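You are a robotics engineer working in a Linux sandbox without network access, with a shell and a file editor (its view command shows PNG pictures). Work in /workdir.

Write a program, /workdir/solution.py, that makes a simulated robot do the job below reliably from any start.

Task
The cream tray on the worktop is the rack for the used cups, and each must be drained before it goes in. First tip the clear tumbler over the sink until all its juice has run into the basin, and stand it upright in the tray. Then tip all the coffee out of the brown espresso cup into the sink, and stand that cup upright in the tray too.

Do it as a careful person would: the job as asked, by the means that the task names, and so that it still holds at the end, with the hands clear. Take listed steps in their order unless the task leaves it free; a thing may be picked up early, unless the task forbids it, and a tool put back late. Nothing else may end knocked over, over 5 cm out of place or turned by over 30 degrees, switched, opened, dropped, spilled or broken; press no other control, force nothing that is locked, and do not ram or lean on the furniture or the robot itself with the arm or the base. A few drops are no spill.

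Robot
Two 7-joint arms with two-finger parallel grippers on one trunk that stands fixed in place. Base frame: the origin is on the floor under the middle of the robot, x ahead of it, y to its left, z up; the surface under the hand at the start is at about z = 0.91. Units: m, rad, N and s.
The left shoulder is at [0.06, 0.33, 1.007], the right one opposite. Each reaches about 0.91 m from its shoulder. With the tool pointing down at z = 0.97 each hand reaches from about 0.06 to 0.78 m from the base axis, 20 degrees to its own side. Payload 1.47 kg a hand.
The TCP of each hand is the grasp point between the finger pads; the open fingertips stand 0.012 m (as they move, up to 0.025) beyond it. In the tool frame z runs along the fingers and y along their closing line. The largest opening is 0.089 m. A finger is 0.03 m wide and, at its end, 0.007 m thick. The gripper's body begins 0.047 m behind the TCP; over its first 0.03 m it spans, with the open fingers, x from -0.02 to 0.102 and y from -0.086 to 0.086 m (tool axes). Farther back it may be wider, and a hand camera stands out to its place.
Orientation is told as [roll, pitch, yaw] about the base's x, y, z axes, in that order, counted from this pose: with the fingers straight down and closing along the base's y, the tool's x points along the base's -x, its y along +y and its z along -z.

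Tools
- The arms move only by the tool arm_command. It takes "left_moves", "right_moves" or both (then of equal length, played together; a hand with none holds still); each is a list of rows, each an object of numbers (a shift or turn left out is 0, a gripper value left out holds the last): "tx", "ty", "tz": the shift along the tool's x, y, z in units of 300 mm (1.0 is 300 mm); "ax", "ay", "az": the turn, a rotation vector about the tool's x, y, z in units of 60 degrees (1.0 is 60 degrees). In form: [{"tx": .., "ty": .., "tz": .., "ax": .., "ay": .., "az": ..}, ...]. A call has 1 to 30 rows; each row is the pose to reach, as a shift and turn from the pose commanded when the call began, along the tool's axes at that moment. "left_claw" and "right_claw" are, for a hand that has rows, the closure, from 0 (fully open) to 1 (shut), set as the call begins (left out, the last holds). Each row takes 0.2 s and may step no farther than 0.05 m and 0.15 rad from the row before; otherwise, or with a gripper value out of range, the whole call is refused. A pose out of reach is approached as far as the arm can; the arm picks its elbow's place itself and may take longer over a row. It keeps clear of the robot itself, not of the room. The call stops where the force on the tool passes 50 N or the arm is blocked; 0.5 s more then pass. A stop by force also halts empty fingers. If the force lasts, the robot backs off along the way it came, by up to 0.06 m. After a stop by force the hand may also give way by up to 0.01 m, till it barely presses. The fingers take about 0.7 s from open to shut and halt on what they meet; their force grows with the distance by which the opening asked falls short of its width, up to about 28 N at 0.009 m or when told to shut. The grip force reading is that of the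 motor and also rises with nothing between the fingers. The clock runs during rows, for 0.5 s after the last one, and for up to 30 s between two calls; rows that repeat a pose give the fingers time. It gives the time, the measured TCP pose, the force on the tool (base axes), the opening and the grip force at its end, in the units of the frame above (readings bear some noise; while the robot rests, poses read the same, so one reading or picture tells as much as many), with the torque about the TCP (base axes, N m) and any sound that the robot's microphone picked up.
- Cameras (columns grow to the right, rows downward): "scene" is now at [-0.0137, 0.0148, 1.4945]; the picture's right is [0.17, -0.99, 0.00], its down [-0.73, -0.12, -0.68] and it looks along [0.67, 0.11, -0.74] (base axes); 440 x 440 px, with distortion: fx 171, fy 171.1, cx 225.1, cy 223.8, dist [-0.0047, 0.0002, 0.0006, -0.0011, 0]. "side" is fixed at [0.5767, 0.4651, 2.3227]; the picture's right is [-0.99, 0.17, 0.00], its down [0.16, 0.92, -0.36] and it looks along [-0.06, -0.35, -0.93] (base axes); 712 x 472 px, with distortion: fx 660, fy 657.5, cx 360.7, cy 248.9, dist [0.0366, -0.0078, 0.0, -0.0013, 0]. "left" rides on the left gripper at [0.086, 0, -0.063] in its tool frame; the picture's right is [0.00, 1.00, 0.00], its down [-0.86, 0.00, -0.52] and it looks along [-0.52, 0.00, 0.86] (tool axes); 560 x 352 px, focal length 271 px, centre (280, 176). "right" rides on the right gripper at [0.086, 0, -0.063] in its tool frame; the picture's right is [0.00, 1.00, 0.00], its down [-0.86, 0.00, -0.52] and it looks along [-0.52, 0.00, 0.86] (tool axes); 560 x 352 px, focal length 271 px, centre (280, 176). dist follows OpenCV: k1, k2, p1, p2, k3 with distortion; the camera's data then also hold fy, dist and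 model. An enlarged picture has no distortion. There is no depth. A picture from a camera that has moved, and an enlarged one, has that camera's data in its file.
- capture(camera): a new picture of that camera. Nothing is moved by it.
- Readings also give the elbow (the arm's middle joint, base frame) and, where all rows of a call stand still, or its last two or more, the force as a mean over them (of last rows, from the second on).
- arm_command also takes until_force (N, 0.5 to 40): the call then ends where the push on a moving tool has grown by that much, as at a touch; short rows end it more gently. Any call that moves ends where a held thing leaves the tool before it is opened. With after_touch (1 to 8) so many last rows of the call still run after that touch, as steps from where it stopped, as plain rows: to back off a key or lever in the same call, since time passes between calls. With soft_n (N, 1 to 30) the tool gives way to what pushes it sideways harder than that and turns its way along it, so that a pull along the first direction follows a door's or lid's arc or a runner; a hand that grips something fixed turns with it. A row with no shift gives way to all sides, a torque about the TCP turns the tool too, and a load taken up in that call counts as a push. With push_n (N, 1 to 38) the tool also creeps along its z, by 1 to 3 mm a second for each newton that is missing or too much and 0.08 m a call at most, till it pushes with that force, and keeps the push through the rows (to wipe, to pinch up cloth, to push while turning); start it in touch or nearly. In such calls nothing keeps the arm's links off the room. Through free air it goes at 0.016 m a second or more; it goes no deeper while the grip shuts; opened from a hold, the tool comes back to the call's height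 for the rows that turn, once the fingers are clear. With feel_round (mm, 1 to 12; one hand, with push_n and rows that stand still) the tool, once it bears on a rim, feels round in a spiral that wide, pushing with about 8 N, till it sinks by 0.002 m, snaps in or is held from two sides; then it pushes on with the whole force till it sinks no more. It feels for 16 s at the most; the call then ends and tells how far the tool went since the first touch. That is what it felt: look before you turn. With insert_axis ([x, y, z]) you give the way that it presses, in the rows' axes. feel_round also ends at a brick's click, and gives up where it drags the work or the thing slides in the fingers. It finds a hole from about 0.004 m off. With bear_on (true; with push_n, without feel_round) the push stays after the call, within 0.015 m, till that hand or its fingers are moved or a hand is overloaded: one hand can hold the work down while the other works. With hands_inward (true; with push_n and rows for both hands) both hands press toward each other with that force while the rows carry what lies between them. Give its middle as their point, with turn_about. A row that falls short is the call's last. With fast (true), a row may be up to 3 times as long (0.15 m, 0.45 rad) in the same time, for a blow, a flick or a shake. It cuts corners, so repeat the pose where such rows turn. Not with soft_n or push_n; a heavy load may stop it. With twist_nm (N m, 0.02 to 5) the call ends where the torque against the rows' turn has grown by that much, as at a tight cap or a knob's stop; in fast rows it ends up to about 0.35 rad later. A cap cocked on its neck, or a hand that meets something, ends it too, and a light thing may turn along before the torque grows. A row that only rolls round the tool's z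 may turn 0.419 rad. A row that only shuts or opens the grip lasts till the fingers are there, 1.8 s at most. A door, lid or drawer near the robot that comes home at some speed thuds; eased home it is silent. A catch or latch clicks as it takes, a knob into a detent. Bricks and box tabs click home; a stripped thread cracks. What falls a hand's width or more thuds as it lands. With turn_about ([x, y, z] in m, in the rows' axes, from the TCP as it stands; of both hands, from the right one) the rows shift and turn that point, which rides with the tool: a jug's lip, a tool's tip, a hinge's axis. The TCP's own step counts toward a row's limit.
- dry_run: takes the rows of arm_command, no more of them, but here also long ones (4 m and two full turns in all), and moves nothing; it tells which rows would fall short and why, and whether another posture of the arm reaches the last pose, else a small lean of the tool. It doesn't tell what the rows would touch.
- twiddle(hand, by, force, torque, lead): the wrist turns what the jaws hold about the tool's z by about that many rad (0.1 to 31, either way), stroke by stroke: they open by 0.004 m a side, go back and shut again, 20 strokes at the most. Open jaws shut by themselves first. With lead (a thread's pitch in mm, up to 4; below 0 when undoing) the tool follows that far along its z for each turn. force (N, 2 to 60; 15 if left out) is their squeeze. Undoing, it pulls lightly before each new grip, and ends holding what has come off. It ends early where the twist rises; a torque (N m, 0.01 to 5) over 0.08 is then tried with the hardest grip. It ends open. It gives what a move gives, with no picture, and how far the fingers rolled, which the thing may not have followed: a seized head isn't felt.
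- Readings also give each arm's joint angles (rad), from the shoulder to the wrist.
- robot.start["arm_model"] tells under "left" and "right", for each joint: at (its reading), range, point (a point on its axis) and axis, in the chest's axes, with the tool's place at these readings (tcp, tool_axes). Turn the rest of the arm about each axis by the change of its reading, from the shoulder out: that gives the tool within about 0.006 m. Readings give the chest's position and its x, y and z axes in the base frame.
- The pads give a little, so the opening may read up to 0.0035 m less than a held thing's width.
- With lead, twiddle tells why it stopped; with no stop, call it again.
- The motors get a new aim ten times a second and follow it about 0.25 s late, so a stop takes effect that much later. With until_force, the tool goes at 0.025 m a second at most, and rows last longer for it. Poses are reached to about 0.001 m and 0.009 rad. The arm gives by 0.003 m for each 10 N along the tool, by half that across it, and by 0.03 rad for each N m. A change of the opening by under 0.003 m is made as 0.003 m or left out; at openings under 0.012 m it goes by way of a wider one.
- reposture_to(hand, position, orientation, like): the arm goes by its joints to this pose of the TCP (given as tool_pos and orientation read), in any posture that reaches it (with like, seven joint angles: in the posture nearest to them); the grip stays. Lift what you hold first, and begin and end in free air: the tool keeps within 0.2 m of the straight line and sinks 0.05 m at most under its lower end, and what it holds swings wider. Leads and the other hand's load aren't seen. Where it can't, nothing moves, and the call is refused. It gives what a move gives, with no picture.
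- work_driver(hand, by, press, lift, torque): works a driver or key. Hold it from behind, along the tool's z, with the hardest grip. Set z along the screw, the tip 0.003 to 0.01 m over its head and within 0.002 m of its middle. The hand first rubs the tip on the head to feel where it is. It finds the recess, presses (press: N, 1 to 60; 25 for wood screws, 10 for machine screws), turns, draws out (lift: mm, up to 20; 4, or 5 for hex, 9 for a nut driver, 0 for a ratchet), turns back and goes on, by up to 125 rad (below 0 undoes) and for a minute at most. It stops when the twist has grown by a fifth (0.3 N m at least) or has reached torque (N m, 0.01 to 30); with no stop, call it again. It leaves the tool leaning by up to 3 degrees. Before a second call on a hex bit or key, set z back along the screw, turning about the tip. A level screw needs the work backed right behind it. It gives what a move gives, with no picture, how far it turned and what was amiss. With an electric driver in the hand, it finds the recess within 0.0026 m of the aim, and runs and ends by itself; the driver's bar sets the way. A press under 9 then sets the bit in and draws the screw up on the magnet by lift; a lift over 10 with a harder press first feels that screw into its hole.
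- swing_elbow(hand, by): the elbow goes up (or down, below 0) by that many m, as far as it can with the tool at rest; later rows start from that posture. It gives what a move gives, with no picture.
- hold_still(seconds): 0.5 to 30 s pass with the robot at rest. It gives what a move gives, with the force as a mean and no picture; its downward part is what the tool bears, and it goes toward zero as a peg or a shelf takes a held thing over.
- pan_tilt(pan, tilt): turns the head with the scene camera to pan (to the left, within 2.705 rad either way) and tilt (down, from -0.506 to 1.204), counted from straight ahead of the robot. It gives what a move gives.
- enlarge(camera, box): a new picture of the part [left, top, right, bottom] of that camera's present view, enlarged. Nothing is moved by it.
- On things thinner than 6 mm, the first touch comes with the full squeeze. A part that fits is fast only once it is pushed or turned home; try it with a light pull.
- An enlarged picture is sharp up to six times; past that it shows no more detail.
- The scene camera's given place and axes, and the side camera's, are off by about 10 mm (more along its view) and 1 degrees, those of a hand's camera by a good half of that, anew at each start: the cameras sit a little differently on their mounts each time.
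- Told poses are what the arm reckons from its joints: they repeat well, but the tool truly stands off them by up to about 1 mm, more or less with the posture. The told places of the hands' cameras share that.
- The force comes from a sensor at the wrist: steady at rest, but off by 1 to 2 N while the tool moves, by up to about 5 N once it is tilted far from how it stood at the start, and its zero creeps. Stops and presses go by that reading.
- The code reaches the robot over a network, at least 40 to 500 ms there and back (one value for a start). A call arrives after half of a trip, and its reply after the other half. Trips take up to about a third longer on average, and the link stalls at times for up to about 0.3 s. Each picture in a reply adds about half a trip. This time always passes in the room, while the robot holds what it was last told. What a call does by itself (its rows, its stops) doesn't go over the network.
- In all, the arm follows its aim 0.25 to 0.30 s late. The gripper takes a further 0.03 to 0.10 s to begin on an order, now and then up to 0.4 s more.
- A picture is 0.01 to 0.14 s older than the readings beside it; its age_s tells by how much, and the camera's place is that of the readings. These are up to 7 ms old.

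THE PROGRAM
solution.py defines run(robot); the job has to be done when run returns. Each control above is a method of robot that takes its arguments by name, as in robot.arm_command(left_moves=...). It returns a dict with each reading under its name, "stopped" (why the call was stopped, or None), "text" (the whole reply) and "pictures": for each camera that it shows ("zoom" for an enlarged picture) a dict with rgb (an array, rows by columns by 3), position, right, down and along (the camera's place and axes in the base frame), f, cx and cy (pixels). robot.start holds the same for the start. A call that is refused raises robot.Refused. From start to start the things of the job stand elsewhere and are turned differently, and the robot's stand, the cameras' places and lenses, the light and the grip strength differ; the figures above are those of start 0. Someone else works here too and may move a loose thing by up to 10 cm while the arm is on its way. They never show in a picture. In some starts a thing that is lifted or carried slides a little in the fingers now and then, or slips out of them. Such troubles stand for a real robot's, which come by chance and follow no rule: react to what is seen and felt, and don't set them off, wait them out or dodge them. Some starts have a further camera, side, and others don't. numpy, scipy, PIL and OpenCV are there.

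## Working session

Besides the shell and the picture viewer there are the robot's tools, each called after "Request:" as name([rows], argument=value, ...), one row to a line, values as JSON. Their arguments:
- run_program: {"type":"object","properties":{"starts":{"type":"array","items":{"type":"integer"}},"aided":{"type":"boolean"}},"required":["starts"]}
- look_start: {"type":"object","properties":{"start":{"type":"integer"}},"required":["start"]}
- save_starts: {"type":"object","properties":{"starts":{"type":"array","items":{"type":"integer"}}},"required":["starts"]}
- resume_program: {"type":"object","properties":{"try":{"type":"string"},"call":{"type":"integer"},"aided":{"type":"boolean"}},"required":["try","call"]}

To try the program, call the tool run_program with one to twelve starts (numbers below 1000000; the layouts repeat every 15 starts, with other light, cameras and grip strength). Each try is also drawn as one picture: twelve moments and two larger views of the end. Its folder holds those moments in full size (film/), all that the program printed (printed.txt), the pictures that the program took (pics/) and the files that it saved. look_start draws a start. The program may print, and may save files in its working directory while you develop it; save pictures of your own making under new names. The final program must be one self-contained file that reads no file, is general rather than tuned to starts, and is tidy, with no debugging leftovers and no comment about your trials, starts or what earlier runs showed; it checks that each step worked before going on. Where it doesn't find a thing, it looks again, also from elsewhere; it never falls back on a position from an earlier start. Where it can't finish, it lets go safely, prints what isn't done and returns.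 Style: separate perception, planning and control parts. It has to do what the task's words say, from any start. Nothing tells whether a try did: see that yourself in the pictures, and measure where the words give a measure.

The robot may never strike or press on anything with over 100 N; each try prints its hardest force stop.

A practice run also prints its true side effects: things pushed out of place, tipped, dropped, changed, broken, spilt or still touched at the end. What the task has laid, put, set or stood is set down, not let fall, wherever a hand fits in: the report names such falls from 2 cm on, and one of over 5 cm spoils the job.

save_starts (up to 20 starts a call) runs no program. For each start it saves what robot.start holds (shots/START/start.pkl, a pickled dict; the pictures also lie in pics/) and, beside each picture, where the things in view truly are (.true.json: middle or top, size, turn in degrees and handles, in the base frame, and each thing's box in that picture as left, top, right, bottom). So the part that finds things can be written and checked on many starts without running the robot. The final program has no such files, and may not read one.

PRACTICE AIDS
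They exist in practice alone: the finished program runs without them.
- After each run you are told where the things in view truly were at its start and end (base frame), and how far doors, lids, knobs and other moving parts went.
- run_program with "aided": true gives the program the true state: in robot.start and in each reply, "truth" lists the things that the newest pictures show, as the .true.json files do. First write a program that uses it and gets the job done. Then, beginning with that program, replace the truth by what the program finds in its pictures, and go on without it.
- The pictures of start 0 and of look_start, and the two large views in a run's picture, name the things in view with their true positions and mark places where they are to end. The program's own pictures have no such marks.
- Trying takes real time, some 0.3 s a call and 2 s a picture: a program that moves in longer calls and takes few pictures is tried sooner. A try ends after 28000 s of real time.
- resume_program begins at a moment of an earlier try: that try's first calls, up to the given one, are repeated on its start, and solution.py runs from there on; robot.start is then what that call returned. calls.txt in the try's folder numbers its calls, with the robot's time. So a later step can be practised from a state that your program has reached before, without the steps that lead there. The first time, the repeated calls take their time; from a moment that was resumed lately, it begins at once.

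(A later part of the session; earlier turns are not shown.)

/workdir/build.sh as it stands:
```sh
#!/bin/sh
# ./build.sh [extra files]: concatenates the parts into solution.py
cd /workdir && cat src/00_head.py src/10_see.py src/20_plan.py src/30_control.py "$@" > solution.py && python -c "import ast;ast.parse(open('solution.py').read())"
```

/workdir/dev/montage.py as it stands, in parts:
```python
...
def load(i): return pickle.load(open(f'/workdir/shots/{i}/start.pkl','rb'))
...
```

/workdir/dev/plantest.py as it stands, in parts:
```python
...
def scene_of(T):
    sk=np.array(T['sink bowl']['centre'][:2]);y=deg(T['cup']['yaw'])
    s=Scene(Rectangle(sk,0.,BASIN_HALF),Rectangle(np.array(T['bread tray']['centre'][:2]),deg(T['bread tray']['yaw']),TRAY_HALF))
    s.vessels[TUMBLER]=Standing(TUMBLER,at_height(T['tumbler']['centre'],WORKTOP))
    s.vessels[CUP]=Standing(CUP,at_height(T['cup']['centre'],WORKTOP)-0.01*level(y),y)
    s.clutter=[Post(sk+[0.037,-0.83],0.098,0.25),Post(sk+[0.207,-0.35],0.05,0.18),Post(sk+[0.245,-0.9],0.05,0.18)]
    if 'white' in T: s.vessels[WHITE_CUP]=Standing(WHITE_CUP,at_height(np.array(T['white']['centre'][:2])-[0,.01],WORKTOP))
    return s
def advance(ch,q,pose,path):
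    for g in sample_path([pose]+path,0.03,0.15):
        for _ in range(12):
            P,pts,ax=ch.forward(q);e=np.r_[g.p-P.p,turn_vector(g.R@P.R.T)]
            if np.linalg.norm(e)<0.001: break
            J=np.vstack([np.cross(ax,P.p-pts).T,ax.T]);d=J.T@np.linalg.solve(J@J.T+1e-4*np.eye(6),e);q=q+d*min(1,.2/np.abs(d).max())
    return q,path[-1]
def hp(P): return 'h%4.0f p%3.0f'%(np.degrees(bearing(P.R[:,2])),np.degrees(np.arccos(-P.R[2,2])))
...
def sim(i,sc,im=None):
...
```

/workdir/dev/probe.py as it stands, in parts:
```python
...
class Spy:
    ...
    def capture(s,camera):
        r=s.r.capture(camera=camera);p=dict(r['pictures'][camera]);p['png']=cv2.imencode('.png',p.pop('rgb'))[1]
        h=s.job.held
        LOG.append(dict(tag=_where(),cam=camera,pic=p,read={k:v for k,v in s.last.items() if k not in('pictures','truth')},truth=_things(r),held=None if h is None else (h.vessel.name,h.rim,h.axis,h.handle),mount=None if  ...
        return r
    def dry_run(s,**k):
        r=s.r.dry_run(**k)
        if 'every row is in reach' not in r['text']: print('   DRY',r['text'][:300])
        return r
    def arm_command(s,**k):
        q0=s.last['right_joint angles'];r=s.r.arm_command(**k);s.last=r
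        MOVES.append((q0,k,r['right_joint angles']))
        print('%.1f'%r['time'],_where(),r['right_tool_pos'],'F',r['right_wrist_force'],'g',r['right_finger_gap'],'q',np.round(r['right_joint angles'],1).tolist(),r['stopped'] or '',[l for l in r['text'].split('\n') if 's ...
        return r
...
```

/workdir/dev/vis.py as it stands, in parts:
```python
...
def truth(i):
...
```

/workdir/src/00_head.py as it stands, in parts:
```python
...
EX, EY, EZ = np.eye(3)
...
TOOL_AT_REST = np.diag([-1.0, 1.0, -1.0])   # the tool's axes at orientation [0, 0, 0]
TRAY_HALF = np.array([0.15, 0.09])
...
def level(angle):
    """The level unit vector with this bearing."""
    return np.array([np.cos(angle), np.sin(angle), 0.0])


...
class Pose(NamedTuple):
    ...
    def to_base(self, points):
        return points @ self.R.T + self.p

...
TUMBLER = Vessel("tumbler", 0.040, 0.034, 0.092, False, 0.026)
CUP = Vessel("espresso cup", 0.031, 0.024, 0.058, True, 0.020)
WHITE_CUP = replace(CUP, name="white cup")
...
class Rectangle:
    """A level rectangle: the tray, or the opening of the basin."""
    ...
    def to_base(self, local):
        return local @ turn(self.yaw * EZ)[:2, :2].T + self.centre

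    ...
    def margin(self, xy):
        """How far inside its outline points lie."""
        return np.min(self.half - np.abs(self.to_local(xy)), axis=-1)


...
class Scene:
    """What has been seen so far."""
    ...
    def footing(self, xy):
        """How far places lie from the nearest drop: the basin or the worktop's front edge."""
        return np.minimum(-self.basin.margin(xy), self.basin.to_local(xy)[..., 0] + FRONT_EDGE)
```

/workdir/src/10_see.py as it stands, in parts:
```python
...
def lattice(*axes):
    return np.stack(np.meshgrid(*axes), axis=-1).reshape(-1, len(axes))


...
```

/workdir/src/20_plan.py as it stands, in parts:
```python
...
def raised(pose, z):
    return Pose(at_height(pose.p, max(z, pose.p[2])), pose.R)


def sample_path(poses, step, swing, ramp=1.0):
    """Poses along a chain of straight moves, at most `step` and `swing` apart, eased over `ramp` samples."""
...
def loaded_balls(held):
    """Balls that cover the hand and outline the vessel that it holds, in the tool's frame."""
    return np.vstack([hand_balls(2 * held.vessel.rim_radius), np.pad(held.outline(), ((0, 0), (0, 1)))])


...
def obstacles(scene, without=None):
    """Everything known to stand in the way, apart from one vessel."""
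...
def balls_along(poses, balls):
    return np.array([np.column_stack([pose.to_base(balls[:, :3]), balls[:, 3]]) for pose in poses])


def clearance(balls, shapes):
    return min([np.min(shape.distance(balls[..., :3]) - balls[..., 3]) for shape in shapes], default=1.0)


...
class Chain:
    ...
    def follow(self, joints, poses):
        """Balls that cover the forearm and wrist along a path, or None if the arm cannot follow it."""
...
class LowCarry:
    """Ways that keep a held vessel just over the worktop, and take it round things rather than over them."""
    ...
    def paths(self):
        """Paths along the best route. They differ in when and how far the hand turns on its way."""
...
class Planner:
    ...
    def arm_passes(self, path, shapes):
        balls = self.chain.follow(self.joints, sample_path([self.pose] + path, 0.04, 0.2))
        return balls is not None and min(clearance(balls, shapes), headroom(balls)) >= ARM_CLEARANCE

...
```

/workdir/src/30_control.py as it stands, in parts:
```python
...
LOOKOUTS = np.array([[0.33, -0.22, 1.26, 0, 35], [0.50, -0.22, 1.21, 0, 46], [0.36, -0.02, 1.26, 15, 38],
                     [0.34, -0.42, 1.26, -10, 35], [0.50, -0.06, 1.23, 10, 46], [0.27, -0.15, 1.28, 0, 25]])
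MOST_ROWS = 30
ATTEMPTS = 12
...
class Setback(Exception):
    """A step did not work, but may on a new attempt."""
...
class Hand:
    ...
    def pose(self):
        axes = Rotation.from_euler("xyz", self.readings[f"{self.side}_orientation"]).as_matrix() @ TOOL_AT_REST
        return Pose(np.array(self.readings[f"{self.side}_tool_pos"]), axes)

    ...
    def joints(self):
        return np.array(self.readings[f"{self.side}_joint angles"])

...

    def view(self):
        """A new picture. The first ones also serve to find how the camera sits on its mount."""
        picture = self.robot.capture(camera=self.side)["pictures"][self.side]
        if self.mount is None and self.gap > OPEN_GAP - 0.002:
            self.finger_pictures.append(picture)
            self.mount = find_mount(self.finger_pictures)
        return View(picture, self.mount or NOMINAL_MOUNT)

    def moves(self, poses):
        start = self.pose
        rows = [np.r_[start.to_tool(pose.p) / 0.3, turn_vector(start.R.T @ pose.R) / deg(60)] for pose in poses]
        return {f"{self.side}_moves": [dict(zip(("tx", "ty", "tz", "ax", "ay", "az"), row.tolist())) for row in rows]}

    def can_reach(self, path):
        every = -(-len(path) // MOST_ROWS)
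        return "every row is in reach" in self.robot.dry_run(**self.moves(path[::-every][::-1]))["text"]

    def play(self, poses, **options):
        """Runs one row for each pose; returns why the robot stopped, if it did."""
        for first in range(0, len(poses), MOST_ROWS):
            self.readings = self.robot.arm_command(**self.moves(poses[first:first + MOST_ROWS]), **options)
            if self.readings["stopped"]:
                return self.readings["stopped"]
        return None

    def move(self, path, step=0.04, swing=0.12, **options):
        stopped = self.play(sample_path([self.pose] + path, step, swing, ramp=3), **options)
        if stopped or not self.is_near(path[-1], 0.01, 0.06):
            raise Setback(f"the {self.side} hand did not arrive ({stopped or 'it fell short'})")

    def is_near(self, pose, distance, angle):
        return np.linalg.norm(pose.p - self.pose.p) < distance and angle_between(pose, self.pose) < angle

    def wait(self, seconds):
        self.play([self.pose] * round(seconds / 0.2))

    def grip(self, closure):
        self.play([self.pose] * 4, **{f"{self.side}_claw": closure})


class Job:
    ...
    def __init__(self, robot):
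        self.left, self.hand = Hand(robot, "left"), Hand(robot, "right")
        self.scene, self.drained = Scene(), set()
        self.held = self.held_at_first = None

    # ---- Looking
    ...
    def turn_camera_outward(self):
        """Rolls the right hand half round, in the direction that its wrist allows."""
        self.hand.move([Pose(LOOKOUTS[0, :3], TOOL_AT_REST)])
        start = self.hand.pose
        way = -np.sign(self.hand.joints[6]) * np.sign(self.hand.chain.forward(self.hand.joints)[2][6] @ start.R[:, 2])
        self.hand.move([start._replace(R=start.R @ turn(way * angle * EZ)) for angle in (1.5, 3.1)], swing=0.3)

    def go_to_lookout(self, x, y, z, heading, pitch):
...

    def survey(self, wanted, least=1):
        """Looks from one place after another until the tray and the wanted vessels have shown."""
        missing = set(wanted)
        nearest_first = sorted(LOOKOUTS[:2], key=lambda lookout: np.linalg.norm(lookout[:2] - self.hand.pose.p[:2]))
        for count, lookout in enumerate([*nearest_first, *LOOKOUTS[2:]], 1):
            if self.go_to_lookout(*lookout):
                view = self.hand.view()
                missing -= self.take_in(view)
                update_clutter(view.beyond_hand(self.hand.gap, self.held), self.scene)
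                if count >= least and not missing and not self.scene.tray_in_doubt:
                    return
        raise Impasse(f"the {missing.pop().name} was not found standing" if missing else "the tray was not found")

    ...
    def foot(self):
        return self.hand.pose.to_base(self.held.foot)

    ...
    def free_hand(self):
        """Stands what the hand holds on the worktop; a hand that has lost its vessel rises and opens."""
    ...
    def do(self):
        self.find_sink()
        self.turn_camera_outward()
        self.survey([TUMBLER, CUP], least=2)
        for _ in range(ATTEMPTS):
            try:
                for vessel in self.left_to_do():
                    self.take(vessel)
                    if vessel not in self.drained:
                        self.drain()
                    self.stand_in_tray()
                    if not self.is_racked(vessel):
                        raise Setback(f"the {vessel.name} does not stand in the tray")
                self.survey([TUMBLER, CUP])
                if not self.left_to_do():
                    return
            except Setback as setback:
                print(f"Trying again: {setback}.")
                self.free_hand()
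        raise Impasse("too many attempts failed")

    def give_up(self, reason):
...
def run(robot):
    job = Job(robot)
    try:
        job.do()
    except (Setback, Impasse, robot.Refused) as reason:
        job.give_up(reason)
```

```bash
cd /workdir && cat dev/probe.py && cat dev/plantest.py && cat dev/logs.py && ls runs runs/009* dev && python - <<'E'
import pickle
s=pickle.load(open('shots/0/start.pkl','rb'))
print(s.keys())
print(s['arm_model']['right'])
E
```

```text
# ---- development wrapper
import pickle,contextlib,time,traceback,sys
LOG=[];MOVES=[]
def _things(r):
    T={}
    for t in r.get('truth',[]):
        n=t['name']
        if n=='espresso cup': n='white' if abs(t['yaw']-90)<0.6 and t['centre'][1]<-0.3 and t['centre'][0]<0.52 else 'cup'
        T[n]=t
    return T
def _where():
    return '/'.join(f.name for f in traceback.extract_stack() if f.name in('take','approach','drain','tip','stand_in_tray','lower','release','free_hand','survey','carry','find_sink','wait','grip','give_up'))
class Spy:
    def __init__(s,robot): s.r=robot;s.start=robot.start;s.Refused=robot.Refused;s.last=robot.start;s.job=None
    def capture(s,camera):
        r=s.r.capture(camera=camera);p=dict(r['pictures'][camera]);p['png']=cv2.imencode('.png',p.pop('rgb'))[1]
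        h=s.job.held
        LOG.append(dict(tag=_where(),cam=camera,pic=p,read={k:v for k,v in s.last.items() if k not in('pictures','truth')},truth=_things(r),held=None if h is None else (h.vessel.name,h.rim,h.axis,h.handle),mount=None if s.job.hand.mount is None else tuple(s.job.hand.mount)))
        return r
    def dry_run(s,**k):
        r=s.r.dry_run(**k)
        if 'every row is in reach' not in r['text']: print('   DRY',r['text'][:300])
        return r
    def arm_command(s,**k):
        q0=s.last['right_joint angles'];r=s.r.arm_command(**k);s.last=r
        MOVES.append((q0,k,r['right_joint angles']))
        print('%.1f'%r['time'],_where(),r['right_tool_pos'],'F',r['right_wrist_force'],'g',r['right_finger_gap'],'q',np.round(r['right_joint angles'],1).tolist(),r['stopped'] or '',[l for l in r['text'].split('\n') if 'sound' in l or 'heard' in l] or '')
        return r
    def __getattr__(s,n):
        def f(**k):
            r=getattr(s.r,n)(**k);s.last=r;print('%.1f'%r['time'],n,k,'q',np.round(r['right_joint angles'],1).tolist(),r['stopped'] or '');return r
        return f
_fit_held,_take_in,_liquid=fit_held,Job.take_in,holds_liquid
def fit_held(view,held):
    f=_fit_held(view,held);print('     #%d held'%(len(LOG)-1),np.round((f.params-held.rim)@view.tool.R.T*1e3,1),'%.2f'%f.support);return f
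def holds_liquid(view,held):
    b=view.tool.to_base(held.foot+0.012*held.axis);print('     LIQ',held.vessel.name,'%.3f'%np.median(ring_values(view,view.warm,b,EZ,(0.003,0.007,0.011))));return _liquid(view,held)
def take_in(self,view):
    c=self.scene.changes;sh=_take_in(self,view);sc=self.scene
    print('     #%d'%(len(LOG)-1),'CHANGE' if sc.changes!=c else '','DOUBT' if sc.tray_in_doubt else '',None if sc.tray is None else np.round([*sc.tray.centre,sc.tray.yaw],3),[(v.name[:3],np.round(sc.vessels[v].foot[:2],3).tolist()) for v in sh]);return sh
Job.take_in=take_in
_init=Job.__init__
def init(self,robot): _init(self,robot);robot.job=self
Job.__init__=init
_run=run
def run(robot):
    with open('log.txt','w') as f, contextlib.redirect_stdout(f):
        try: _run(Spy(robot))
        finally: pickle.dump(LOG,open('log.pkl','wb'));pickle.dump(MOVES,open('moves.pkl','wb'))
    print(''.join(l for l in open('log.txt') if l.startswith(('Try','Stop','Not','While','The'))),end='')
import sys;sys.path.insert(0,'/workdir/dev')
from vis import load,truth
import time
exec(open('/workdir/src/00_head.py').read()+open('/workdir/src/10_see.py').read()+open('/workdir/src/20_plan.py').read())
def scene_of(T):
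    sk=np.array(T['sink bowl']['centre'][:2]);y=deg(T['cup']['yaw'])
    s=Scene(Rectangle(sk,0.,BASIN_HALF),Rectangle(np.array(T['bread tray']['centre'][:2]),deg(T['bread tray']['yaw']),TRAY_HALF))
    s.vessels[TUMBLER]=Standing(TUMBLER,at_height(T['tumbler']['centre'],WORKTOP))
    s.vessels[CUP]=Standing(CUP,at_height(T['cup']['centre'],WORKTOP)-0.01*level(y),y)
    s.clutter=[Post(sk+[0.037,-0.83],0.098,0.25),Post(sk+[0.207,-0.35],0.05,0.18),Post(sk+[0.245,-0.9],0.05,0.18)]
    if 'white' in T: s.vessels[WHITE_CUP]=Standing(WHITE_CUP,at_height(np.array(T['white']['centre'][:2])-[0,.01],WORKTOP))
    return s
def advance(ch,q,pose,path):
    for g in sample_path([pose]+path,0.03,0.15):
        for _ in range(12):
            P,pts,ax=ch.forward(q);e=np.r_[g.p-P.p,turn_vector(g.R@P.R.T)]
            if np.linalg.norm(e)<0.001: break
            J=np.vstack([np.cross(ax,P.p-pts).T,ax.T]);d=J.T@np.linalg.solve(J@J.T+1e-4*np.eye(6),e);q=q+d*min(1,.2/np.abs(d).max())
    return q,path[-1]
def hp(P): return 'h%4.0f p%3.0f'%(np.degrees(bearing(P.R[:,2])),np.degrees(np.arccos(-P.R[2,2])))
def px(p): return (int((0.55-p[1])*400),int((1.0-p[0])*400))
def canvas(sc):
    im=np.full((320,500,3),230,np.uint8)
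    for r,c in((sc.basin,(120,120,120)),(sc.tray,(180,150,60))):
        cv2.polylines(im,[np.array([px(p) for p in r.to_base(np.array([[1,1],[1,-1],[-1,-1],[-1,1]])*r.half)])],True,c,2)
    e=sc.basin.centre[0]-FRONT_EDGE;cv2.line(im,px((e,1)),px((e,-1)),(0,0,0))
    for p in sc.clutter: cv2.circle(im,px(p.centre),int(p.radius*400),(0,140,0),1)
    for v,t in sc.vessels.items():
        cv2.circle(im,px(t.foot),int(v.rim_radius*400),{TUMBLER:(255,140,0),CUP:(120,50,0)}.get(v,(255,255,255)),-1)
        if t.handle is not None: cv2.line(im,px(t.foot),px(t.foot+0.05*level(t.handle)),(120,50,0),3)
    return im
def trace(im,path,held):
    for a,b in zip(path,path[1:]):
        h=b.to_base(held.foot)[2]-WORKTOP
        cv2.line(im,px(a.p),px(b.p),(0,0,255) if h<0.02 else (200,0,200) if h<0.06 else (255,0,0),2 if held.vessel is TUMBLER else 1)
def sim(i,sc,im=None):
    s=load(i);ch=Chain(s['arm_model']['right'],Pose(np.array(s['chest position']),np.array(s['chest axes']).T))
    q=ch.zero;pose=ch.forward(q)[0]
    mid=Pose(np.array([.33,-.22,1.26]),pose.R@turn(EZ*np.pi/2))
    q,pose=advance(ch,q,pose,[mid,Pose(np.array([.33,-.22,1.26]),leaning(0,deg(35))),Pose(np.array([.5,-.22,1.21]),leaning(0,deg(46)))])
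    out=f'{i}'
    for v in (TUMBLER,CUP):
        t0=time.time()
        r=next(Planner(ch,sc,pose,q).grasps(sc.vessels[v]),None);t1=time.time()
        if r is None: return out+' NOGRASP '+v.name
        path,(g,)=r;q,pose=advance(ch,q,pose,path+[g]);out+=f' | {hp(g)} d{(sc.vessels[v].rim[2]-g.p[2])*1e3:.0f}'
        held=Held.taken(sc.vessels.pop(v),g);q,pose=advance(ch,q,pose,[g.moved(.015*EZ)]);t2=time.time()
        r=next(Planner(ch,sc,pose,q).pours(held),None);t3=time.time()
        if r is None: return out+' NOPOUR '+v.name
        path,ps=r;out+=f' pour {max(p.to_base(held.foot)[2] for p in path)-WORKTOP:.3f}/{len(path):2d} z{ps[-1].p[2]:.2f}'
        if im is not None: trace(im,[pose]+path,held)
        q,pose=advance(ch,q,pose,path+ps+ps[::-1]);out+=' q%.1f,%.1f'%(q[2],q[4]);t4=time.time()
        r=next(Planner(ch,sc,pose,q).placings(held),None);t5=time.time()
        if r is None: return out+' NOPLACE '+v.name
        if next(Planner(ch,sc,pose,q).rests(held),None) is None: out+=' NOREST'
        path,(_,p,_)=r
        if im is not None: trace(im,[pose]+path,held)
        q,pose=advance(ch,q,pose,path+[p,backed_off(p)])
        sc.vessels[v]=Standing(v,p.to_base(held.foot),bearing(p.R@held.handle) if v is CUP else None)
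        out+=f' put {max(p.to_base(held.foot)[2] for p in path)-WORKTOP:.3f}/{len(path):2d} {np.round(sc.tray.to_local(sc.vessels[v].foot[:2])*1e3).astype(int)} {t1-t0:.1f},{t3-t2:.1f},{t5-t4:.1f}s'
    return out
if __name__=='__main__':
    from montage import *
    ims=[]
    for i in range(15):
        sc=scene_of(truth(i));im=canvas(sc);print(sim(i,sc,im),flush=True);ims.append(lab(im,i))
    save('/workdir/view/plans.png',mont(ims,4))
import sys;sys.path.insert(0,'/workdir/dev')
import pickle,glob,cv2,numpy as np
from montage import *
def getlog(d):
    L=pickle.load(open(f'/workdir/runs/{d}/log.pkl','rb'))
    for e in L:
        e['pic']['rgb']=cv2.imdecode(e['pic'].pop('png'),1)
    return L
RUNS=sorted([p.split('/')[-2] for p in glob.glob('/workdir/runs/00[78]_*/log.pkl')],key=lambda s:int(s.split('start')[1]))
dev:
aided.py
base.py
crops.py
exp1.py
exp2.py
exp3.py
grid1.py
links.py
logs.py
montage.py
mounts.pkl
mp.py
plantest.py
probe.py
replan.py
rimtest.py
see.py
t2.py
t3.py
t4.py
t5.py
t6.py
vis.py

runs:
002_start0
003_start0
005_start0
006_start1
006_start2
006_start5
007_start0
007_start1
007_start2
008_start10
008_start11
008_start12
008_start13
008_start14
008_start3
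008_start4
008_start5
008_start6
008_start7
008_start8
008_start9
009_start10
009_start12

runs/009_start10:
calls.txt
film
film.png
log.pkl
log.txt
moves.pkl
pics
printed.txt
solution.py

runs/009_start12:
calls.txt
film
film.png
log.pkl
log.txt
moves.pkl
pics
printed.txt
solution.py
dict_keys(['stopped', 'text', 'time', 'left_tool_pos', 'left_orientation', 'left_wrist_force', 'left_wrist_torque', 'left_finger_gap', 'left_grip_force', 'left_joint angles', 'left_elbow', 'right_tool_pos', 'right_orientation', 'right_wrist_force', 'right_wrist_torque', 'right_finger_gap', 'right_grip_force', 'right_joint angles', 'right_elbow', 'chest position', 'chest axes', 'head pan, tilt', 'pictures', 'arm_model'])
{'at': [1.15017, -0.54734, -0.41888, 1.69524, -0.22916, 1.94657, -2.44102], 'range': [[-3.05433, 3.05433], [-2.02458, 2.05949], [-3.05433, 3.05433], [-0.05236, 3.15905], [-3.05433, 3.05433], [-1.65806, 3.10669], [-3.05433, 3.05433]], 'point': [[0.06, -0.33, 0.0], [0.06, -0.33, 0.0], [-0.0023, -0.4692, 0.2502], [0.034, -0.4405, 0.2752], [0.2677, -0.2661, 0.4707], [0.2677, -0.2661, 0.4707], [0.3257, -0.2171, 0.3736]], 'axis': [[0.0, 0.0, 1.0], [-0.9129, 0.4083, 0.0], [-0.2125, -0.4751, 0.8539], [-0.6921, 0.6901, 0.2117], [0.7109, 0.6007, 0.3658], [-0.6456, 0.7637, 0.0003], [-0.0012, -0.0006, -1.0]], 'slides': [False, False, False, False, False, False, False], 'tcp': [0.3255, -0.2172, 0.2238], 'tool_axes': [[-1.0, -0.0011, 0.0012], [-0.0011, 1.0, -0.0006], [-0.0012, -0.0006, -1.0]]}
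```

```bash
cd /workdir && python - <<'E'
import re
p='src/30_control.py';s=open(p).read()
def sub(a,b):
    global s
    assert s.count(a)==1,(s.count(a),a)
    s=s.replace(a,b)
sub('''    def view(self):
        """A new picture. The first ones also serve to find how the camera sits on its mount."""
        picture = self.robot.capture(camera=self.side)["pictures"][self.side]
''','''    def call(self, tool, **arguments):
        try:
            return tool(**arguments)
        except self.robot.Refused as refusal:
            raise Setback(f"the robot refused a call ({refusal})") from None

    def view(self):
        """A new picture. The first ones also serve to find how the camera sits on its mount."""
        picture = self.call(self.robot.capture, camera=self.side)["pictures"][self.side]
''')
sub('''        return "every row is in reach" in self.robot.dry_run(**self.moves(path[::-every][::-1]))["text"]
''','''        return "every row is in reach" in self.call(self.robot.dry_run, **self.moves(path[::-every][::-1]))["text"]
''')
sub('''        """Runs one row for each pose; returns why the robot stopped, if it did."""
        for first in range(0, len(poses), MOST_ROWS):
            self.readings = self.robot.arm_command(**self.moves(poses[first:first + MOST_ROWS]), **options)
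            if self.readings["stopped"]:
                return self.readings["stopped"]
        return None

    def move(self, path, step=0.04, swing=0.12, **options):
        stopped = self.play(sample_path([self.pose] + path, step, swing, ramp=3), **options)
        if stopped or not self.is_near(path[-1], 0.01, 0.06):
            raise Setback(f"the {self.side} hand did not arrive ({stopped or 'it fell short'})")
''','''        """Runs one row for each pose; returns why the robot stopped, if it did."""
        for first in range(0, len(poses), MOST_ROWS):
            rows = poses[first:first + MOST_ROWS]
            self.readings = self.call(self.robot.arm_command, **self.moves(rows), **options)
            if self.readings["stopped"]:
                return self.readings["stopped"]
            if not self.is_near(rows[-1], 0.01, 0.06):
                raise Setback(f"the {self.side} hand fell short")
        return None

    def move(self, path, step=0.04, swing=0.12, **options):
        stopped = self.play(sample_path([self.pose] + path, step, swing, ramp=3), **options)
        if stopped:
            raise Setback(f"the {self.side} hand was stopped ({stopped})")

    def reposture(self, pose, joints):
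        orientation = Rotation.from_matrix(pose.R @ TOOL_AT_REST.T).as_euler("xyz")
        self.readings = self.call(self.robot.reposture_to, hand=self.side, position=pose.p.tolist(),
                                  orientation=orientation.tolist(), like=joints.tolist())
''')
sub('''        self.held = self.held_at_first = None
''','''        self.held = self.held_at_first = self.easy_posture = None
''')
sub('''    def survey(self, wanted, least=1):''','''    def regroup(self):
        """Takes the empty hand up to the first lookout, and unwinds the arm if it is not as it first was there."""
        if not self.go_to_lookout(*LOOKOUTS[0]):
            self.hand.play(sample_path([self.hand.pose, raised(self.hand.pose, LOOKOUTS[0, 2])], 0.03, 1.0))
        if self.easy_posture is None:
            self.easy_posture = self.hand.pose, self.hand.joints
        elif np.abs(self.hand.joints - self.easy_posture[1]).max() > 0.8:
            self.hand.reposture(*self.easy_posture)

    def survey(self, wanted, least=1):''')
sub('''        self.turn_camera_outward()
        self.survey([TUMBLER, CUP], least=2)
        for _ in range(ATTEMPTS):
            try:
                for vessel''','''        self.turn_camera_outward()
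        for _ in range(ATTEMPTS):
            try:
                self.free_hand()
                self.regroup()
                self.survey([TUMBLER, CUP], least=2)
                for vessel''')
sub('''                print(f"Trying again: {setback}.")
                self.free_hand()
''','''                print(f"Trying again: {setback}.")
''')
sub('''            self.free_hand()
            self.go_to_lookout(*LOOKOUTS[0])
''','''            self.free_hand()
            self.regroup()
''')
sub("except (Setback, Impasse, robot.Refused) as reason:","except (Setback, Impasse) as reason:")
sub('''        self.play([self.pose] * 4, **{f"{self.side}_claw": closure})''','''        self.play([self.pose] * 4, **{f"{self.side}_claw": closure})''')
open(p,'w').write(s)
E
sed -i "s/'wait','grip','give_up'/'wait','grip','give_up','regroup'/" dev/probe.py
cat > dev/planrand.py <<'E'
from plantest import *
import sys
def shuffled(sc,rng):
    for _ in range(200):
        s=Scene(sc.basin,sc.tray,dict(sc.vessels),sc.clutter)
        k=rng.integers(3);d=rng.uniform(0.04,0.1)*level(rng.uniform(0,7))
        if k==2: s.tray=Rectangle(s.tray.centre+d[:2],s.tray.yaw+rng.uniform(-.2,.2),TRAY_HALF)
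        else:
            v=(TUMBLER,CUP)[k];t=s.vessels[v];s.vessels[v]=replace(t,foot=t.foot+d,handle=None if t.handle is None else t.handle+rng.uniform(-.5,.5))
        ok=True
        for v,t in s.vessels.items():
            if v is WHITE_CUP: 
                ok&=s.tray.margin(t.foot[:2])<-0.05;continue
            ok&=s.footing(t.foot[:2])>0.05 and s.tray.margin(t.foot[:2])<-v.rim_radius-0.02
            ok&=clearance(np.r_[t.foot+0.02*EZ,v.rim_radius][None],obstacles(s,without=v))>0.02
        cs=s.tray.to_base(lattice([-1,0,1],[-1,0,1])*TRAY_HALF)
        ok&=s.footing(cs).min()>0 and min(np.linalg.norm(cs-p.centre,axis=1).min()-p.radius for p in s.clutter)>0
        if ok: return s,k,d
    return sc,-1,np.zeros(3)
if __name__=='__main__':
    a,b=int(sys.argv[1]),int(sys.argv[2])
    for n in range(a,b):
        rng=np.random.default_rng(n);i=n%15
        s,k,d=shuffled(scene_of(truth(i)),rng)
        print(n,k,np.round(d[:2],2),sim(i,s),flush=True)
E
cd dev && (timeout 550 python planrand.py 0 45 > /tmp/pr1.txt 2>&1 & timeout 550 python planrand.py 45 90 > /tmp/pr2.txt 2>&1; wait); cat /tmp/pr1.txt /tmp/pr2.txt | wc -l; grep -h "NO" /tmp/pr1.txt /tmp/pr2.txt; grep -hE "(pour|put) 0\.(0[6-9]|[1-9])" /tmp/pr1.txt /tmp/pr2.txt
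```

```text
90
15 2 [0.04 0.06] 0 | h  -0 p 45 d26 pour 0.035/54 z1.10 q0.7,-0.3 put 0.055/46 [-45   0] 0.2,0.3,0.5s | h   8 p 45 d16 pour 0.035/35 z1.08 q0.4,-0.1 NOPLACE espresso cup
28 1 [ 0.06 -0.07] 13 | h  26 p 45 d26 pour 0.035/94 z1.10 q1.4,1.6 NOPLACE tumbler
43 1 [0.04 0.01] 13 | h  26 p 45 d26 pour 0.035/93 z1.10 q0.8,-1.0 put 0.055/71 [-60   0] 0.0,0.6,0.3s | h  30 p 45 d16 pour 0.036/34 z1.08 q-1.4,-1.6 NOPLACE espresso cup
20 0 [-0.02 -0.07] 5 | h -21 p 45 d22 pour 0.070/96 z1.11 q-0.2,0.5 put 0.055/67 [60  0] 0.0,0.4,0.4s | h  38 p 45 d20 pour 0.035/26 z1.07 q-1.2,1.3 put 0.055/61 [-75   0] 0.0,1.2,0.4s
58 1 [-0.01  0.09] 13 | h  26 p 45 d26 pour 0.070/84 z1.10 q-0.5,0.6 put 0.055/51 [-60   0] 0.0,0.4,0.3s | h  21 p 45 d16 pour 0.036/40 z1.08 q0.5,-0.5 put 0.055/56 [60  0] 0.1,0.2,0.4s
65 0 [-0.04 -0.09] 5 | h -36 p 45 d26 pour 0.070/101 z1.10 q0.5,-0.3 put 0.055/67 [60  0] 0.0,0.5,0.4s | h  38 p 45 d20 pour 0.035/27 z1.07 q0.2,0.2 put 0.055/54 [-75   0] 0.0,0.1,0.3s
```

```bash
cd /workdir/dev && cat > t7.py <<'E'
from planrand import *
import plantest
P=plantest.Planner
orig=P.placings
def pl(self,held):
    r=next(orig(self,held),None)
    if r is None:
        print('q',np.round(self.joints,2),hp(self.pose),np.round(self.pose.p,2),'tray',self.scene.tray.centre,np.degrees(self.scene.tray.yaw))
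        cap=[]
        oc=P.carries
        P.carries=lambda s,h,seq:cap.extend(islice(seq,40))
        orig(self,held);P.carries=oc
        print(len(cap),'goals')
        shapes,balls=obstacles(self.scene),loaded_balls(held)
        for goal,*seq in cap[:8]:
            o=[]
            for path in islice(LowCarry(self.scene,held,self.pose,goal).paths(),21):
                sw=balls_along(sample_path(path,.01,.1),balls)
                b=self.chain.follow(self.joints,sample_path([self.pose]+path+seq,.04,.2))
                o.append('c' if clearance(sw,shapes)<=0 else 'J' if b is None else 'A' if not self.arm_passes(path+seq,shapes) else '.')
            q,_=advance(self.chain,self.joints,self.pose,path+seq)
            print(np.round(goal.p,2),hp(goal),''.join(o),np.round(q,2))
    return orig(self,held)
P.placings=pl
for n in (15,28,43):
    rng=np.random.default_rng(n);i=n%15
    s,k,d=shuffled(scene_of(truth(i)),rng)
    print(n,k,np.round(d[:2],2),sim(i,s),flush=True)
E
python t7.py
```

```text
q [ 0.42  0.34  0.37  1.95 -0.07  0.1  -0.09] h  50 p 45 [0.55 0.15 0.99] tray [ 0.73064826 -0.14054779] 5.013870629292174
0 goals
15 2 [0.04 0.06] 0 | h  -0 p 45 d26 pour 0.035/54 z1.10 q0.7,-0.3 put 0.055/46 [-45   0] 0.2,0.3,0.9s | h   8 p 45 d16 pour 0.035/35 z1.08 q0.4,-0.1 NOPLACE espresso cup
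q [ 0.65  1.21  1.44  0.6   1.56 -1.13 -2.62] h  47 p 45 [0.56 0.27 1.01] tray [ 0.74  -0.038] -94.0
40 goals
[0.74 0.02 1.03] h  27 p 45 JJJJJJJJJJJJJJJJJJJJJ [ 0.25  1.14  1.52  0.54  1.59 -1.18 -2.79]
[0.74 0.02 1.03] h  17 p 45 JJJJJJJJJJJJJJJJJJJJJ [ 0.43  1.15  1.33  0.33  1.59 -1.21 -2.67]
[0.74 0.02 1.03] h  37 p 45 JJJJJJJJJJJJJJJJJJJJJ [ 0.3   1.18  1.72  0.29  1.58 -1.21 -3.17]
[0.74 0.02 1.03] h   7 p 45 JJJJJJJJJJJJJJJJJJJJJ [ 0.5   1.15  1.17  0.34  1.58 -1.25 -2.44]
[0.74 0.02 1.03] h  47 p 45 JJJJJJJJJJJJJJJJJJJJJ [ 0.1   1.26  1.88  0.58  1.59 -1.23 -3.24]
[0.74 0.03 1.03] h  28 p 45 JJJJJJJJJJJJJJJJJJJJJ [ 0.37  1.17  1.51  0.33  1.59 -1.19 -2.91]
[0.74 0.01 1.03] h  26 p 45 JJJJJJJJJJJJJJJJJJJJJ [ 0.35  1.15  1.53  0.3   1.58 -1.2  -2.93]
[0.74 0.04 1.03] h  18 p 45 JJJJJJJJJJJJJJJJJJJJJ [ 0.42  1.15  1.32  0.38  1.59 -1.2  -2.64]
28 1 [ 0.06 -0.07] 13 | h  26 p 45 d26 pour 0.035/94 z1.10 q1.4,1.6 NOPLACE tumbler
q [ 0.83  1.26 -1.38  0.37 -1.57 -1.11  2.67] h  47 p 45 [0.65 0.2  0.99] tray [ 0.74  -0.038] -94.0
40 goals
[ 0.73 -0.1   1.  ] h   9 p 45 JJJJJJJJJJJJJJJJJJJJJ [ 0.97  1.07 -1.57  1.16 -1.72 -1.04  2.7 ]
[ 0.75 -0.1   1.  ] h  28 p 45 JJJJJJJJJJJJJJJJJJJJJ [ 0.66  0.98 -1.22  0.95 -1.69 -1.09  2.31]
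[ 0.73 -0.1   1.  ] h  19 p 45 JJJJJJJJJJJJJJJJJJJJJ [ 0.14  1.2  -1.31 -0.28 -1.8  -1.22  3.25]
[ 0.73 -0.1   1.  ] h  39 p 45 JJJJJJJJJJJJJJJJJJJJJ [ 0.1   1.22 -1.07 -0.08 -1.68 -1.26  2.65]
[ 0.73 -0.1   1.  ] h  29 p 45 JJJJJJJJJJJJJJJJJJJJJ [ 0.1   1.23 -1.11 -0.23 -1.81 -1.23  2.97]
[ 0.73 -0.1   1.  ] h  -1 p 45 JJJJJJJJJJJJJJJJJJJJJ [ 0.39  1.2  -1.37 -0.08 -2.1  -1.26  3.62]
[ 0.73 -0.09  1.  ] h  50 p 45 JJJJJJJJJJJJJJJJJJJJJ [ 0.26  1.14 -1.04  0.36 -1.58 -1.32  2.21]
[ 0.75 -0.1   1.  ] h  38 p 45 JJJJJJJJJJJJJJJJJJJJJ [ 0.45  1.05 -1.15  0.68 -1.61 -1.21  2.23]
43 1 [0.04 0.01] 13 | h  26 p 45 d26 pour 0.035/93 z1.10 q0.8,-1.0 put 0.055/71 [-60   0] 0.0,0.5,0.6s | h  30 p 45 d16 pour 0.036/34 z1.08 q-1.4,-1.6 NOPLACE espresso cup
```

```bash
cd /workdir && ./build.sh dev/probe.py && wc -l solution.py
```

```text
1542 solution.py
```

Request:
run_program(starts=[0,1,2,3,12,13], aided=true)

```text
start 0: the program ran to its end; ended at 163 s after 92 calls; force stops 0; side effects: none; picture: runs/010_start0/film.png
truly, at the start (base frame, m): tumbler middle [0.383, -0.214, 0.956], turned -18.0 degrees; sink bowl middle [0.583, 0.3, 0.752], turned -90.0 degrees; bread tray middle [0.692, -0.204, 0.93], turned 0.0 degrees; espresso cup middle [0.398, -0.002, 0.939], turned 170.0 degrees; espresso cup middle [0.339, -0.411, 0.939], turned 90.0 degrees; kettle lid middle [0.621, -0.535, 1.125], turned to -0.0 degrees (shut 0.0, open 82.0)
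truly, at the end (base frame, m): tumbler middle [0.755, -0.208, 0.96], turned -14.0 degrees; sink bowl middle [0.583, 0.3, 0.752], turned -90.0 degrees; bread tray middle [0.692, -0.204, 0.93], turned 0.0 degrees; espresso cup middle [0.619, -0.198, 0.943], turned 165.0 degrees; espresso cup middle [0.339, -0.411, 0.939], turned 90.0 degrees; kettle lid middle [0.621, -0.535, 1.125], turned to -0.0 degrees (shut 0.0, open 82.0)
truly, parts that move: kettle lid turns from 0 (shut) to 82 (open) degrees: -0 at the start, -0 to -0 on the way, -0 at the end; soap dispenser pump slides from 0 (shut) to 13 (open) mm: -0 at the start, -0 to -0 on the way, -0 at the end; top drawer slides from 0 (shut) to 475 (open) mm: 0 at the start, 0 to 0 on the way, 0 at the end; kettle switch turns from 0 (shut) to 14 (open) degrees: 0 at the start, 0 to 0 on the way, 0 at the end; second drawer slides from 0 (shut) to 475 (open) mm: 0 at the start, 0 to 0 on the way, 0 at the end; tap lever turns from 0 (shut) to 40 (open) degrees: -0 at the start, -0 to -0 on the way, -0 at the end; tap spout turns from 0 (shut) to 60 (open) degrees: 0 at the start, 0 to 0 on the way, 0 at the end; cup cupboard east door turns from 0 (shut) to 100 (open) degrees: 0 at the start, 0 to 0 on the way, 0 at the end
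Stopped: the espresso cup was not found standing.

start 1: the program ran to its end; ended at 187 s after 97 calls; force stops 0; side effects: none; picture: runs/010_start1/film.png
truly, at the start (base frame, m): tumbler middle [0.48, -0.219, 0.956], turned 174.0 degrees; sink bowl middle [0.684, 0.35, 0.752], turned -90.0 degrees; bread tray middle [0.654, -0.208, 0.93], turned 86.0 degrees; espresso cup middle [0.457, 0.022, 0.939], turned -76.0 degrees; espresso cup middle [0.47, -0.438, 0.939], turned 90.0 degrees
truly, at the end (base frame, m): tumbler middle [0.66, -0.15, 0.96], turned -175.0 degrees; sink bowl middle [0.684, 0.35, 0.752], turned -90.0 degrees; bread tray middle [0.654, -0.208, 0.93], turned 86.0 degrees; espresso cup middle [0.639, -0.273, 0.943], turned -157.0 degrees; espresso cup middle [0.47, -0.438, 0.939], turned 90.0 degrees; kettle lid middle [0.721, -0.485, 1.125], turned to -0.0 degrees (shut 0.0, open 82.0); kettle middle [0.72, -0.513, 1.024], turned -90.0 degrees; kettle switch middle [0.623, -0.537, 0.948], turned to 0.0 degrees (shut 0.0, open 14.0); kettle base middle [0.72, -0.482, 0.921], turned -90.0 degrees
truly, parts that move: kettle lid turns from 0 (shut) to 82 (open) degrees: -0 at the start, -0 to -0 on the way, -0 at the end; kettle switch turns from 0 (shut) to 14 (open) degrees: 0 at the start, 0 to 0 on the way, 0 at the end; top drawer slides from 0 (shut) to 475 (open) mm: 0 at the start, 0 to 0 on the way, 0 at the end; second drawer slides from 0 (shut) to 475 (open) mm: 0 at the start, 0 to 0 on the way, 0 at the end; soap dispenser pump slides from 0 (shut) to 13 (open) mm: -0 at the start, -0 to -0 on the way, -0 at the end; tap lever turns from 0 (shut) to 40 (open) degrees: -0 at the start, -0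 to -0 on the way, -0 at the end; tap spout turns from 0 (shut) to 60 (open) degrees: 0 at the start, 0 to 0 on the way, 0 at the end

start 2: the program ran to its end; ended at 159 s after 90 calls; force stops 0; side effects: none; picture: runs/010_start2/film.png
truly, at the start (base frame, m): tumbler middle [0.403, -0.235, 0.956], turned 114.0 degrees; sink bowl middle [0.633, 0.3, 0.752], turned -90.0 degrees; bread tray middle [0.625, -0.103, 0.932], turned -108.0 degrees; espresso cup middle [0.378, -0.063, 0.939], turned -131.0 degrees; espresso cup middle [0.357, -0.411, 0.939], turned 90.0 degrees; kettle lid middle [0.671, -0.535, 1.125], turned to -0.0 degrees (shut 0.0, open 82.0); kettle middle [0.67, -0.563, 1.024], turned -90.0 degrees; kettle switch middle [0.574, -0.587, 0.948], turned to 0.0 degrees (shut 0.0, open 14.0)
truly, at the end (base frame, m): tumbler middle [0.653, -0.05, 0.962], turned 138.0 degrees; sink bowl middle [0.633, 0.3, 0.752], turned -90.0 degrees; bread tray middle [0.625, -0.103, 0.932], turned -108.0 degrees; espresso cup middle [0.62, -0.173, 0.944], turned -145.0 degrees; espresso cup middle [0.357, -0.411, 0.939], turned 90.0 degrees; kettle lid middle [0.671, -0.535, 1.125], turned to -0.0 degrees (shut 0.0, open 82.0); soap dispenser pump middle [0.84, -0.04, 1.068], slid to -0.0 (shut 0.0, open 0.013); kettle middle [0.67, -0.563, 1.024], turned -90.0 degrees
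truly, parts that move: kettle lid turns from 0 (shut) to 82 (open) degrees: -0 at the start, -0 to -0 on the way, -0 at the end; kettle switch turns from 0 (shut) to 14 (open) degrees: 0 at the start, 0 to 0 on the way, 0 at the end; soap dispenser pump slides from 0 (shut) to 13 (open) mm: -0 at the start, -0 to -0 on the way, -0 at the end; top drawer slides from 0 (shut) to 475 (open) mm: 0 at the start, 0 to 0 on the way, 0 at the end; second drawer slides from 0 (shut) to 475 (open) mm: 0 at the start, 0 to 0 on the way, 0 at the end; tap lever turns from 0 (shut) to 40 (open) degrees: -0 at the start, -0 to -0 on the way, -0 at the end; tap spout turns from 0 (shut) to 60 (open) degrees: 0 at the start, 0 to 0 on the way, 0 at the end

start 3: the program ran to its end; ended at 258 s after 181 calls; force stops 0; side effects: none; picture: runs/010_start3/film.png
truly, at the start (base frame, m): tumbler middle [0.381, -0.2, 0.956], turned -102.0 degrees; sink bowl middle [0.633, 0.35, 0.752], turned -90.0 degrees; bread tray middle [0.624, -0.104, 0.93], turned 37.0 degrees; espresso cup middle [0.386, -0.024, 0.939], turned -111.0 degrees; espresso cup middle [0.345, -0.361, 0.939], turned 90.0 degrees
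truly, at the end (base frame, m): tumbler middle [0.67, -0.07, 0.96], turned -81.0 degrees; sink bowl middle [0.633, 0.35, 0.752], turned -90.0 degrees; bread tray middle [0.624, -0.104, 0.93], turned 37.0 degrees; espresso cup middle [0.573, -0.143, 0.943], turned -120.0 degrees; kettle lid middle [0.671, -0.485, 1.125], turned to -0.0 degrees (shut 0.0, open 82.0); espresso cup middle [0.345, -0.361, 0.939], turned 90.0 degrees; kettle middle [0.67, -0.513, 1.024], turned -90.0 degrees; kettle switch middle [0.574, -0.537, 0.948], turned to 0.0 degrees (shut 0.0, open 14.0); kettle base middle [0.67, -0.482, 0.921], turned -90.0 degrees; soap dispenser pump middle [0.84, 0.01, 1.068], slid to -0.0 (shut 0.0, open 0.013)
truly, parts that move: kettle switch turns from 0 (shut) to 14 (open) degrees: 0 at the start, 0 to 0 on the way, 0 at the end; soap dispenser pump slides from 0 (shut) to 13 (open) mm: -0 at the start, -0 to -0 on the way, -0 at the end; kettle lid turns from 0 (shut) to 82 (open) degrees: -0 at the start, -0 to -0 on the way, -0 at the end; top drawer slides from 0 (shut) to 475 (open) mm: 0 at the start, 0 to 0 on the way, 0 at the end; second drawer slides from 0 (shut) to 475 (open) mm: 0 at the start, 0 to 0 on the way, 0 at the end; tap lever turns from 0 (shut) to 40 (open) degrees: -0 at the start, -0 to -0 on the way, -0 at the end; tap spout turns from 0 (shut) to 60 (open) degrees: 0 at the start, 0 to 0 on the way, 0 at the end
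Trying again: the espresso cup slid in the fingers.

start 12: the program ran to its end; ended at 164 s after 97 calls; force stops 0; side effects: none; picture: runs/010_start12/film.png
truly, at the start (base frame, m): tumbler middle [0.364, -0.096, 0.956], turned -29.0 degrees; sink bowl middle [0.633, 0.35, 0.752], turned -90.0 degrees; bread tray middle [0.768, -0.263, 0.93], turned -170.0 degrees; espresso cup middle [0.59, 0.027, 0.939], turned -58.0 degrees; espresso cup middle [0.502, -0.361, 0.939], turned 90.0 degrees
truly, at the end (base frame, m): tumbler middle [0.829, -0.252, 0.96], turned -46.0 degrees; sink bowl middle [0.633, 0.35, 0.752], turned -90.0 degrees; bread tray middle [0.768, -0.263, 0.93], turned -170.0 degrees; espresso cup middle [0.702, -0.28, 0.943], turned -33.0 degrees; espresso cup middle [0.502, -0.361, 0.939], turned 90.0 degrees; kettle lid middle [0.671, -0.485, 1.125], turned to -0.0 degrees (shut 0.0, open 82.0); kettle middle [0.67, -0.513, 1.024], turned -90.0 degrees; kettle switch middle [0.574, -0.537, 0.948], turned to 0.0 degrees (shut 0.0, open 14.0); kettle base middle [0.67, -0.482, 0.921], turned -90.0 degrees; soap dispenser pump middle [0.84, 0.01, 1.068], slid to -0.0 (shut 0.0, open 0.013)
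truly, parts that move: kettle lid turns from 0 (shut) to 82 (open) degrees: -0 at the start, -0 to -0 on the way, -0 at the end; kettle switch turns from 0 (shut) to 14 (open) degrees: 0 at the start, 0 to 0 on the way, 0 at the end; soap dispenser pump slides from 0 (shut) to 13 (open) mm: -0 at the start, -0 to -0 on the way, -0 at the end; top drawer slides from 0 (shut) to 475 (open) mm: 0 at the start, 0 to 0 on the way, 0 at the end; tap lever turns from 0 (shut) to 40 (open) degrees: -0 at the start, -0 to -0 on the way, -0 at the end; tap spout turns from 0 (shut) to 60 (open) degrees: 0 at the start, 0 to 0 on the way, 0 at the end; second drawer slides from 0 (shut) to 475 (open) mm: 0 at the start, 0 to 0 on the way, 0 at the end

start 13: the program ran to its end; ended at 229 s after 123 calls; force stops 0; side effects: none; picture: runs/010_start13/film.png
truly, at the start (base frame, m): tumbler middle [0.448, -0.253, 0.956], turned -161.0 degrees; sink bowl middle [0.684, 0.35, 0.752], turned -90.0 degrees; bread tray middle [0.74, -0.038, 0.932], turned -94.0 degrees; espresso cup middle [0.424, 0.015, 0.939], turned -163.0 degrees; espresso cup middle [0.396, -0.361, 0.939], turned 90.0 degrees
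truly, at the end (base frame, m): tumbler middle [0.75, 0.02, 0.962], turned -153.0 degrees; sink bowl middle [0.684, 0.35, 0.752], turned -90.0 degrees; bread tray middle [0.74, -0.038, 0.932], turned -94.0 degrees; espresso cup middle [0.734, -0.1, 0.944], turned -180.0 degrees; espresso cup middle [0.396, -0.361, 0.939], turned 90.0 degrees; kettle lid middle [0.721, -0.485, 1.125], turned to -0.0 degrees (shut 0.0, open 82.0); kettle middle [0.72, -0.513, 1.024], turned -90.0 degrees; kettle switch middle [0.623, -0.537, 0.948], turned to 0.0 degrees (shut 0.0, open 14.0); kettle base middle [0.72, -0.482, 0.921], turned -90.0 degrees
truly, parts that move: kettle lid turns from 0 (shut) to 82 (open) degrees: -0 at the start, -0 to -0 on the way, -0 at the end; kettle switch turns from 0 (shut) to 14 (open) degrees: 0 at the start, 0 to 0 on the way, 0 at the end; top drawer slides from 0 (shut) to 475 (open) mm: 0 at the start, 0 to 0 on the way, 0 at the end; second drawer slides from 0 (shut) to 475 (open) mm: 0 at the start, 0 to 0 on the way, 0 at the end; soap dispenser pump slides from 0 (shut) to 13 (open) mm: -0 at the start, -0 to -0 on the way, -0 at the end; tap spout turns from 0 (shut) to 60 (open) degrees: 0 at the start, 0 to 0 on the way, 0 at the end; tap lever turns from 0 (shut) to 40 (open) degrees: -0 at the start, -0 to -0 on the way, -0 at the end
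Trying again: the tumbler slid in the fingers.
```

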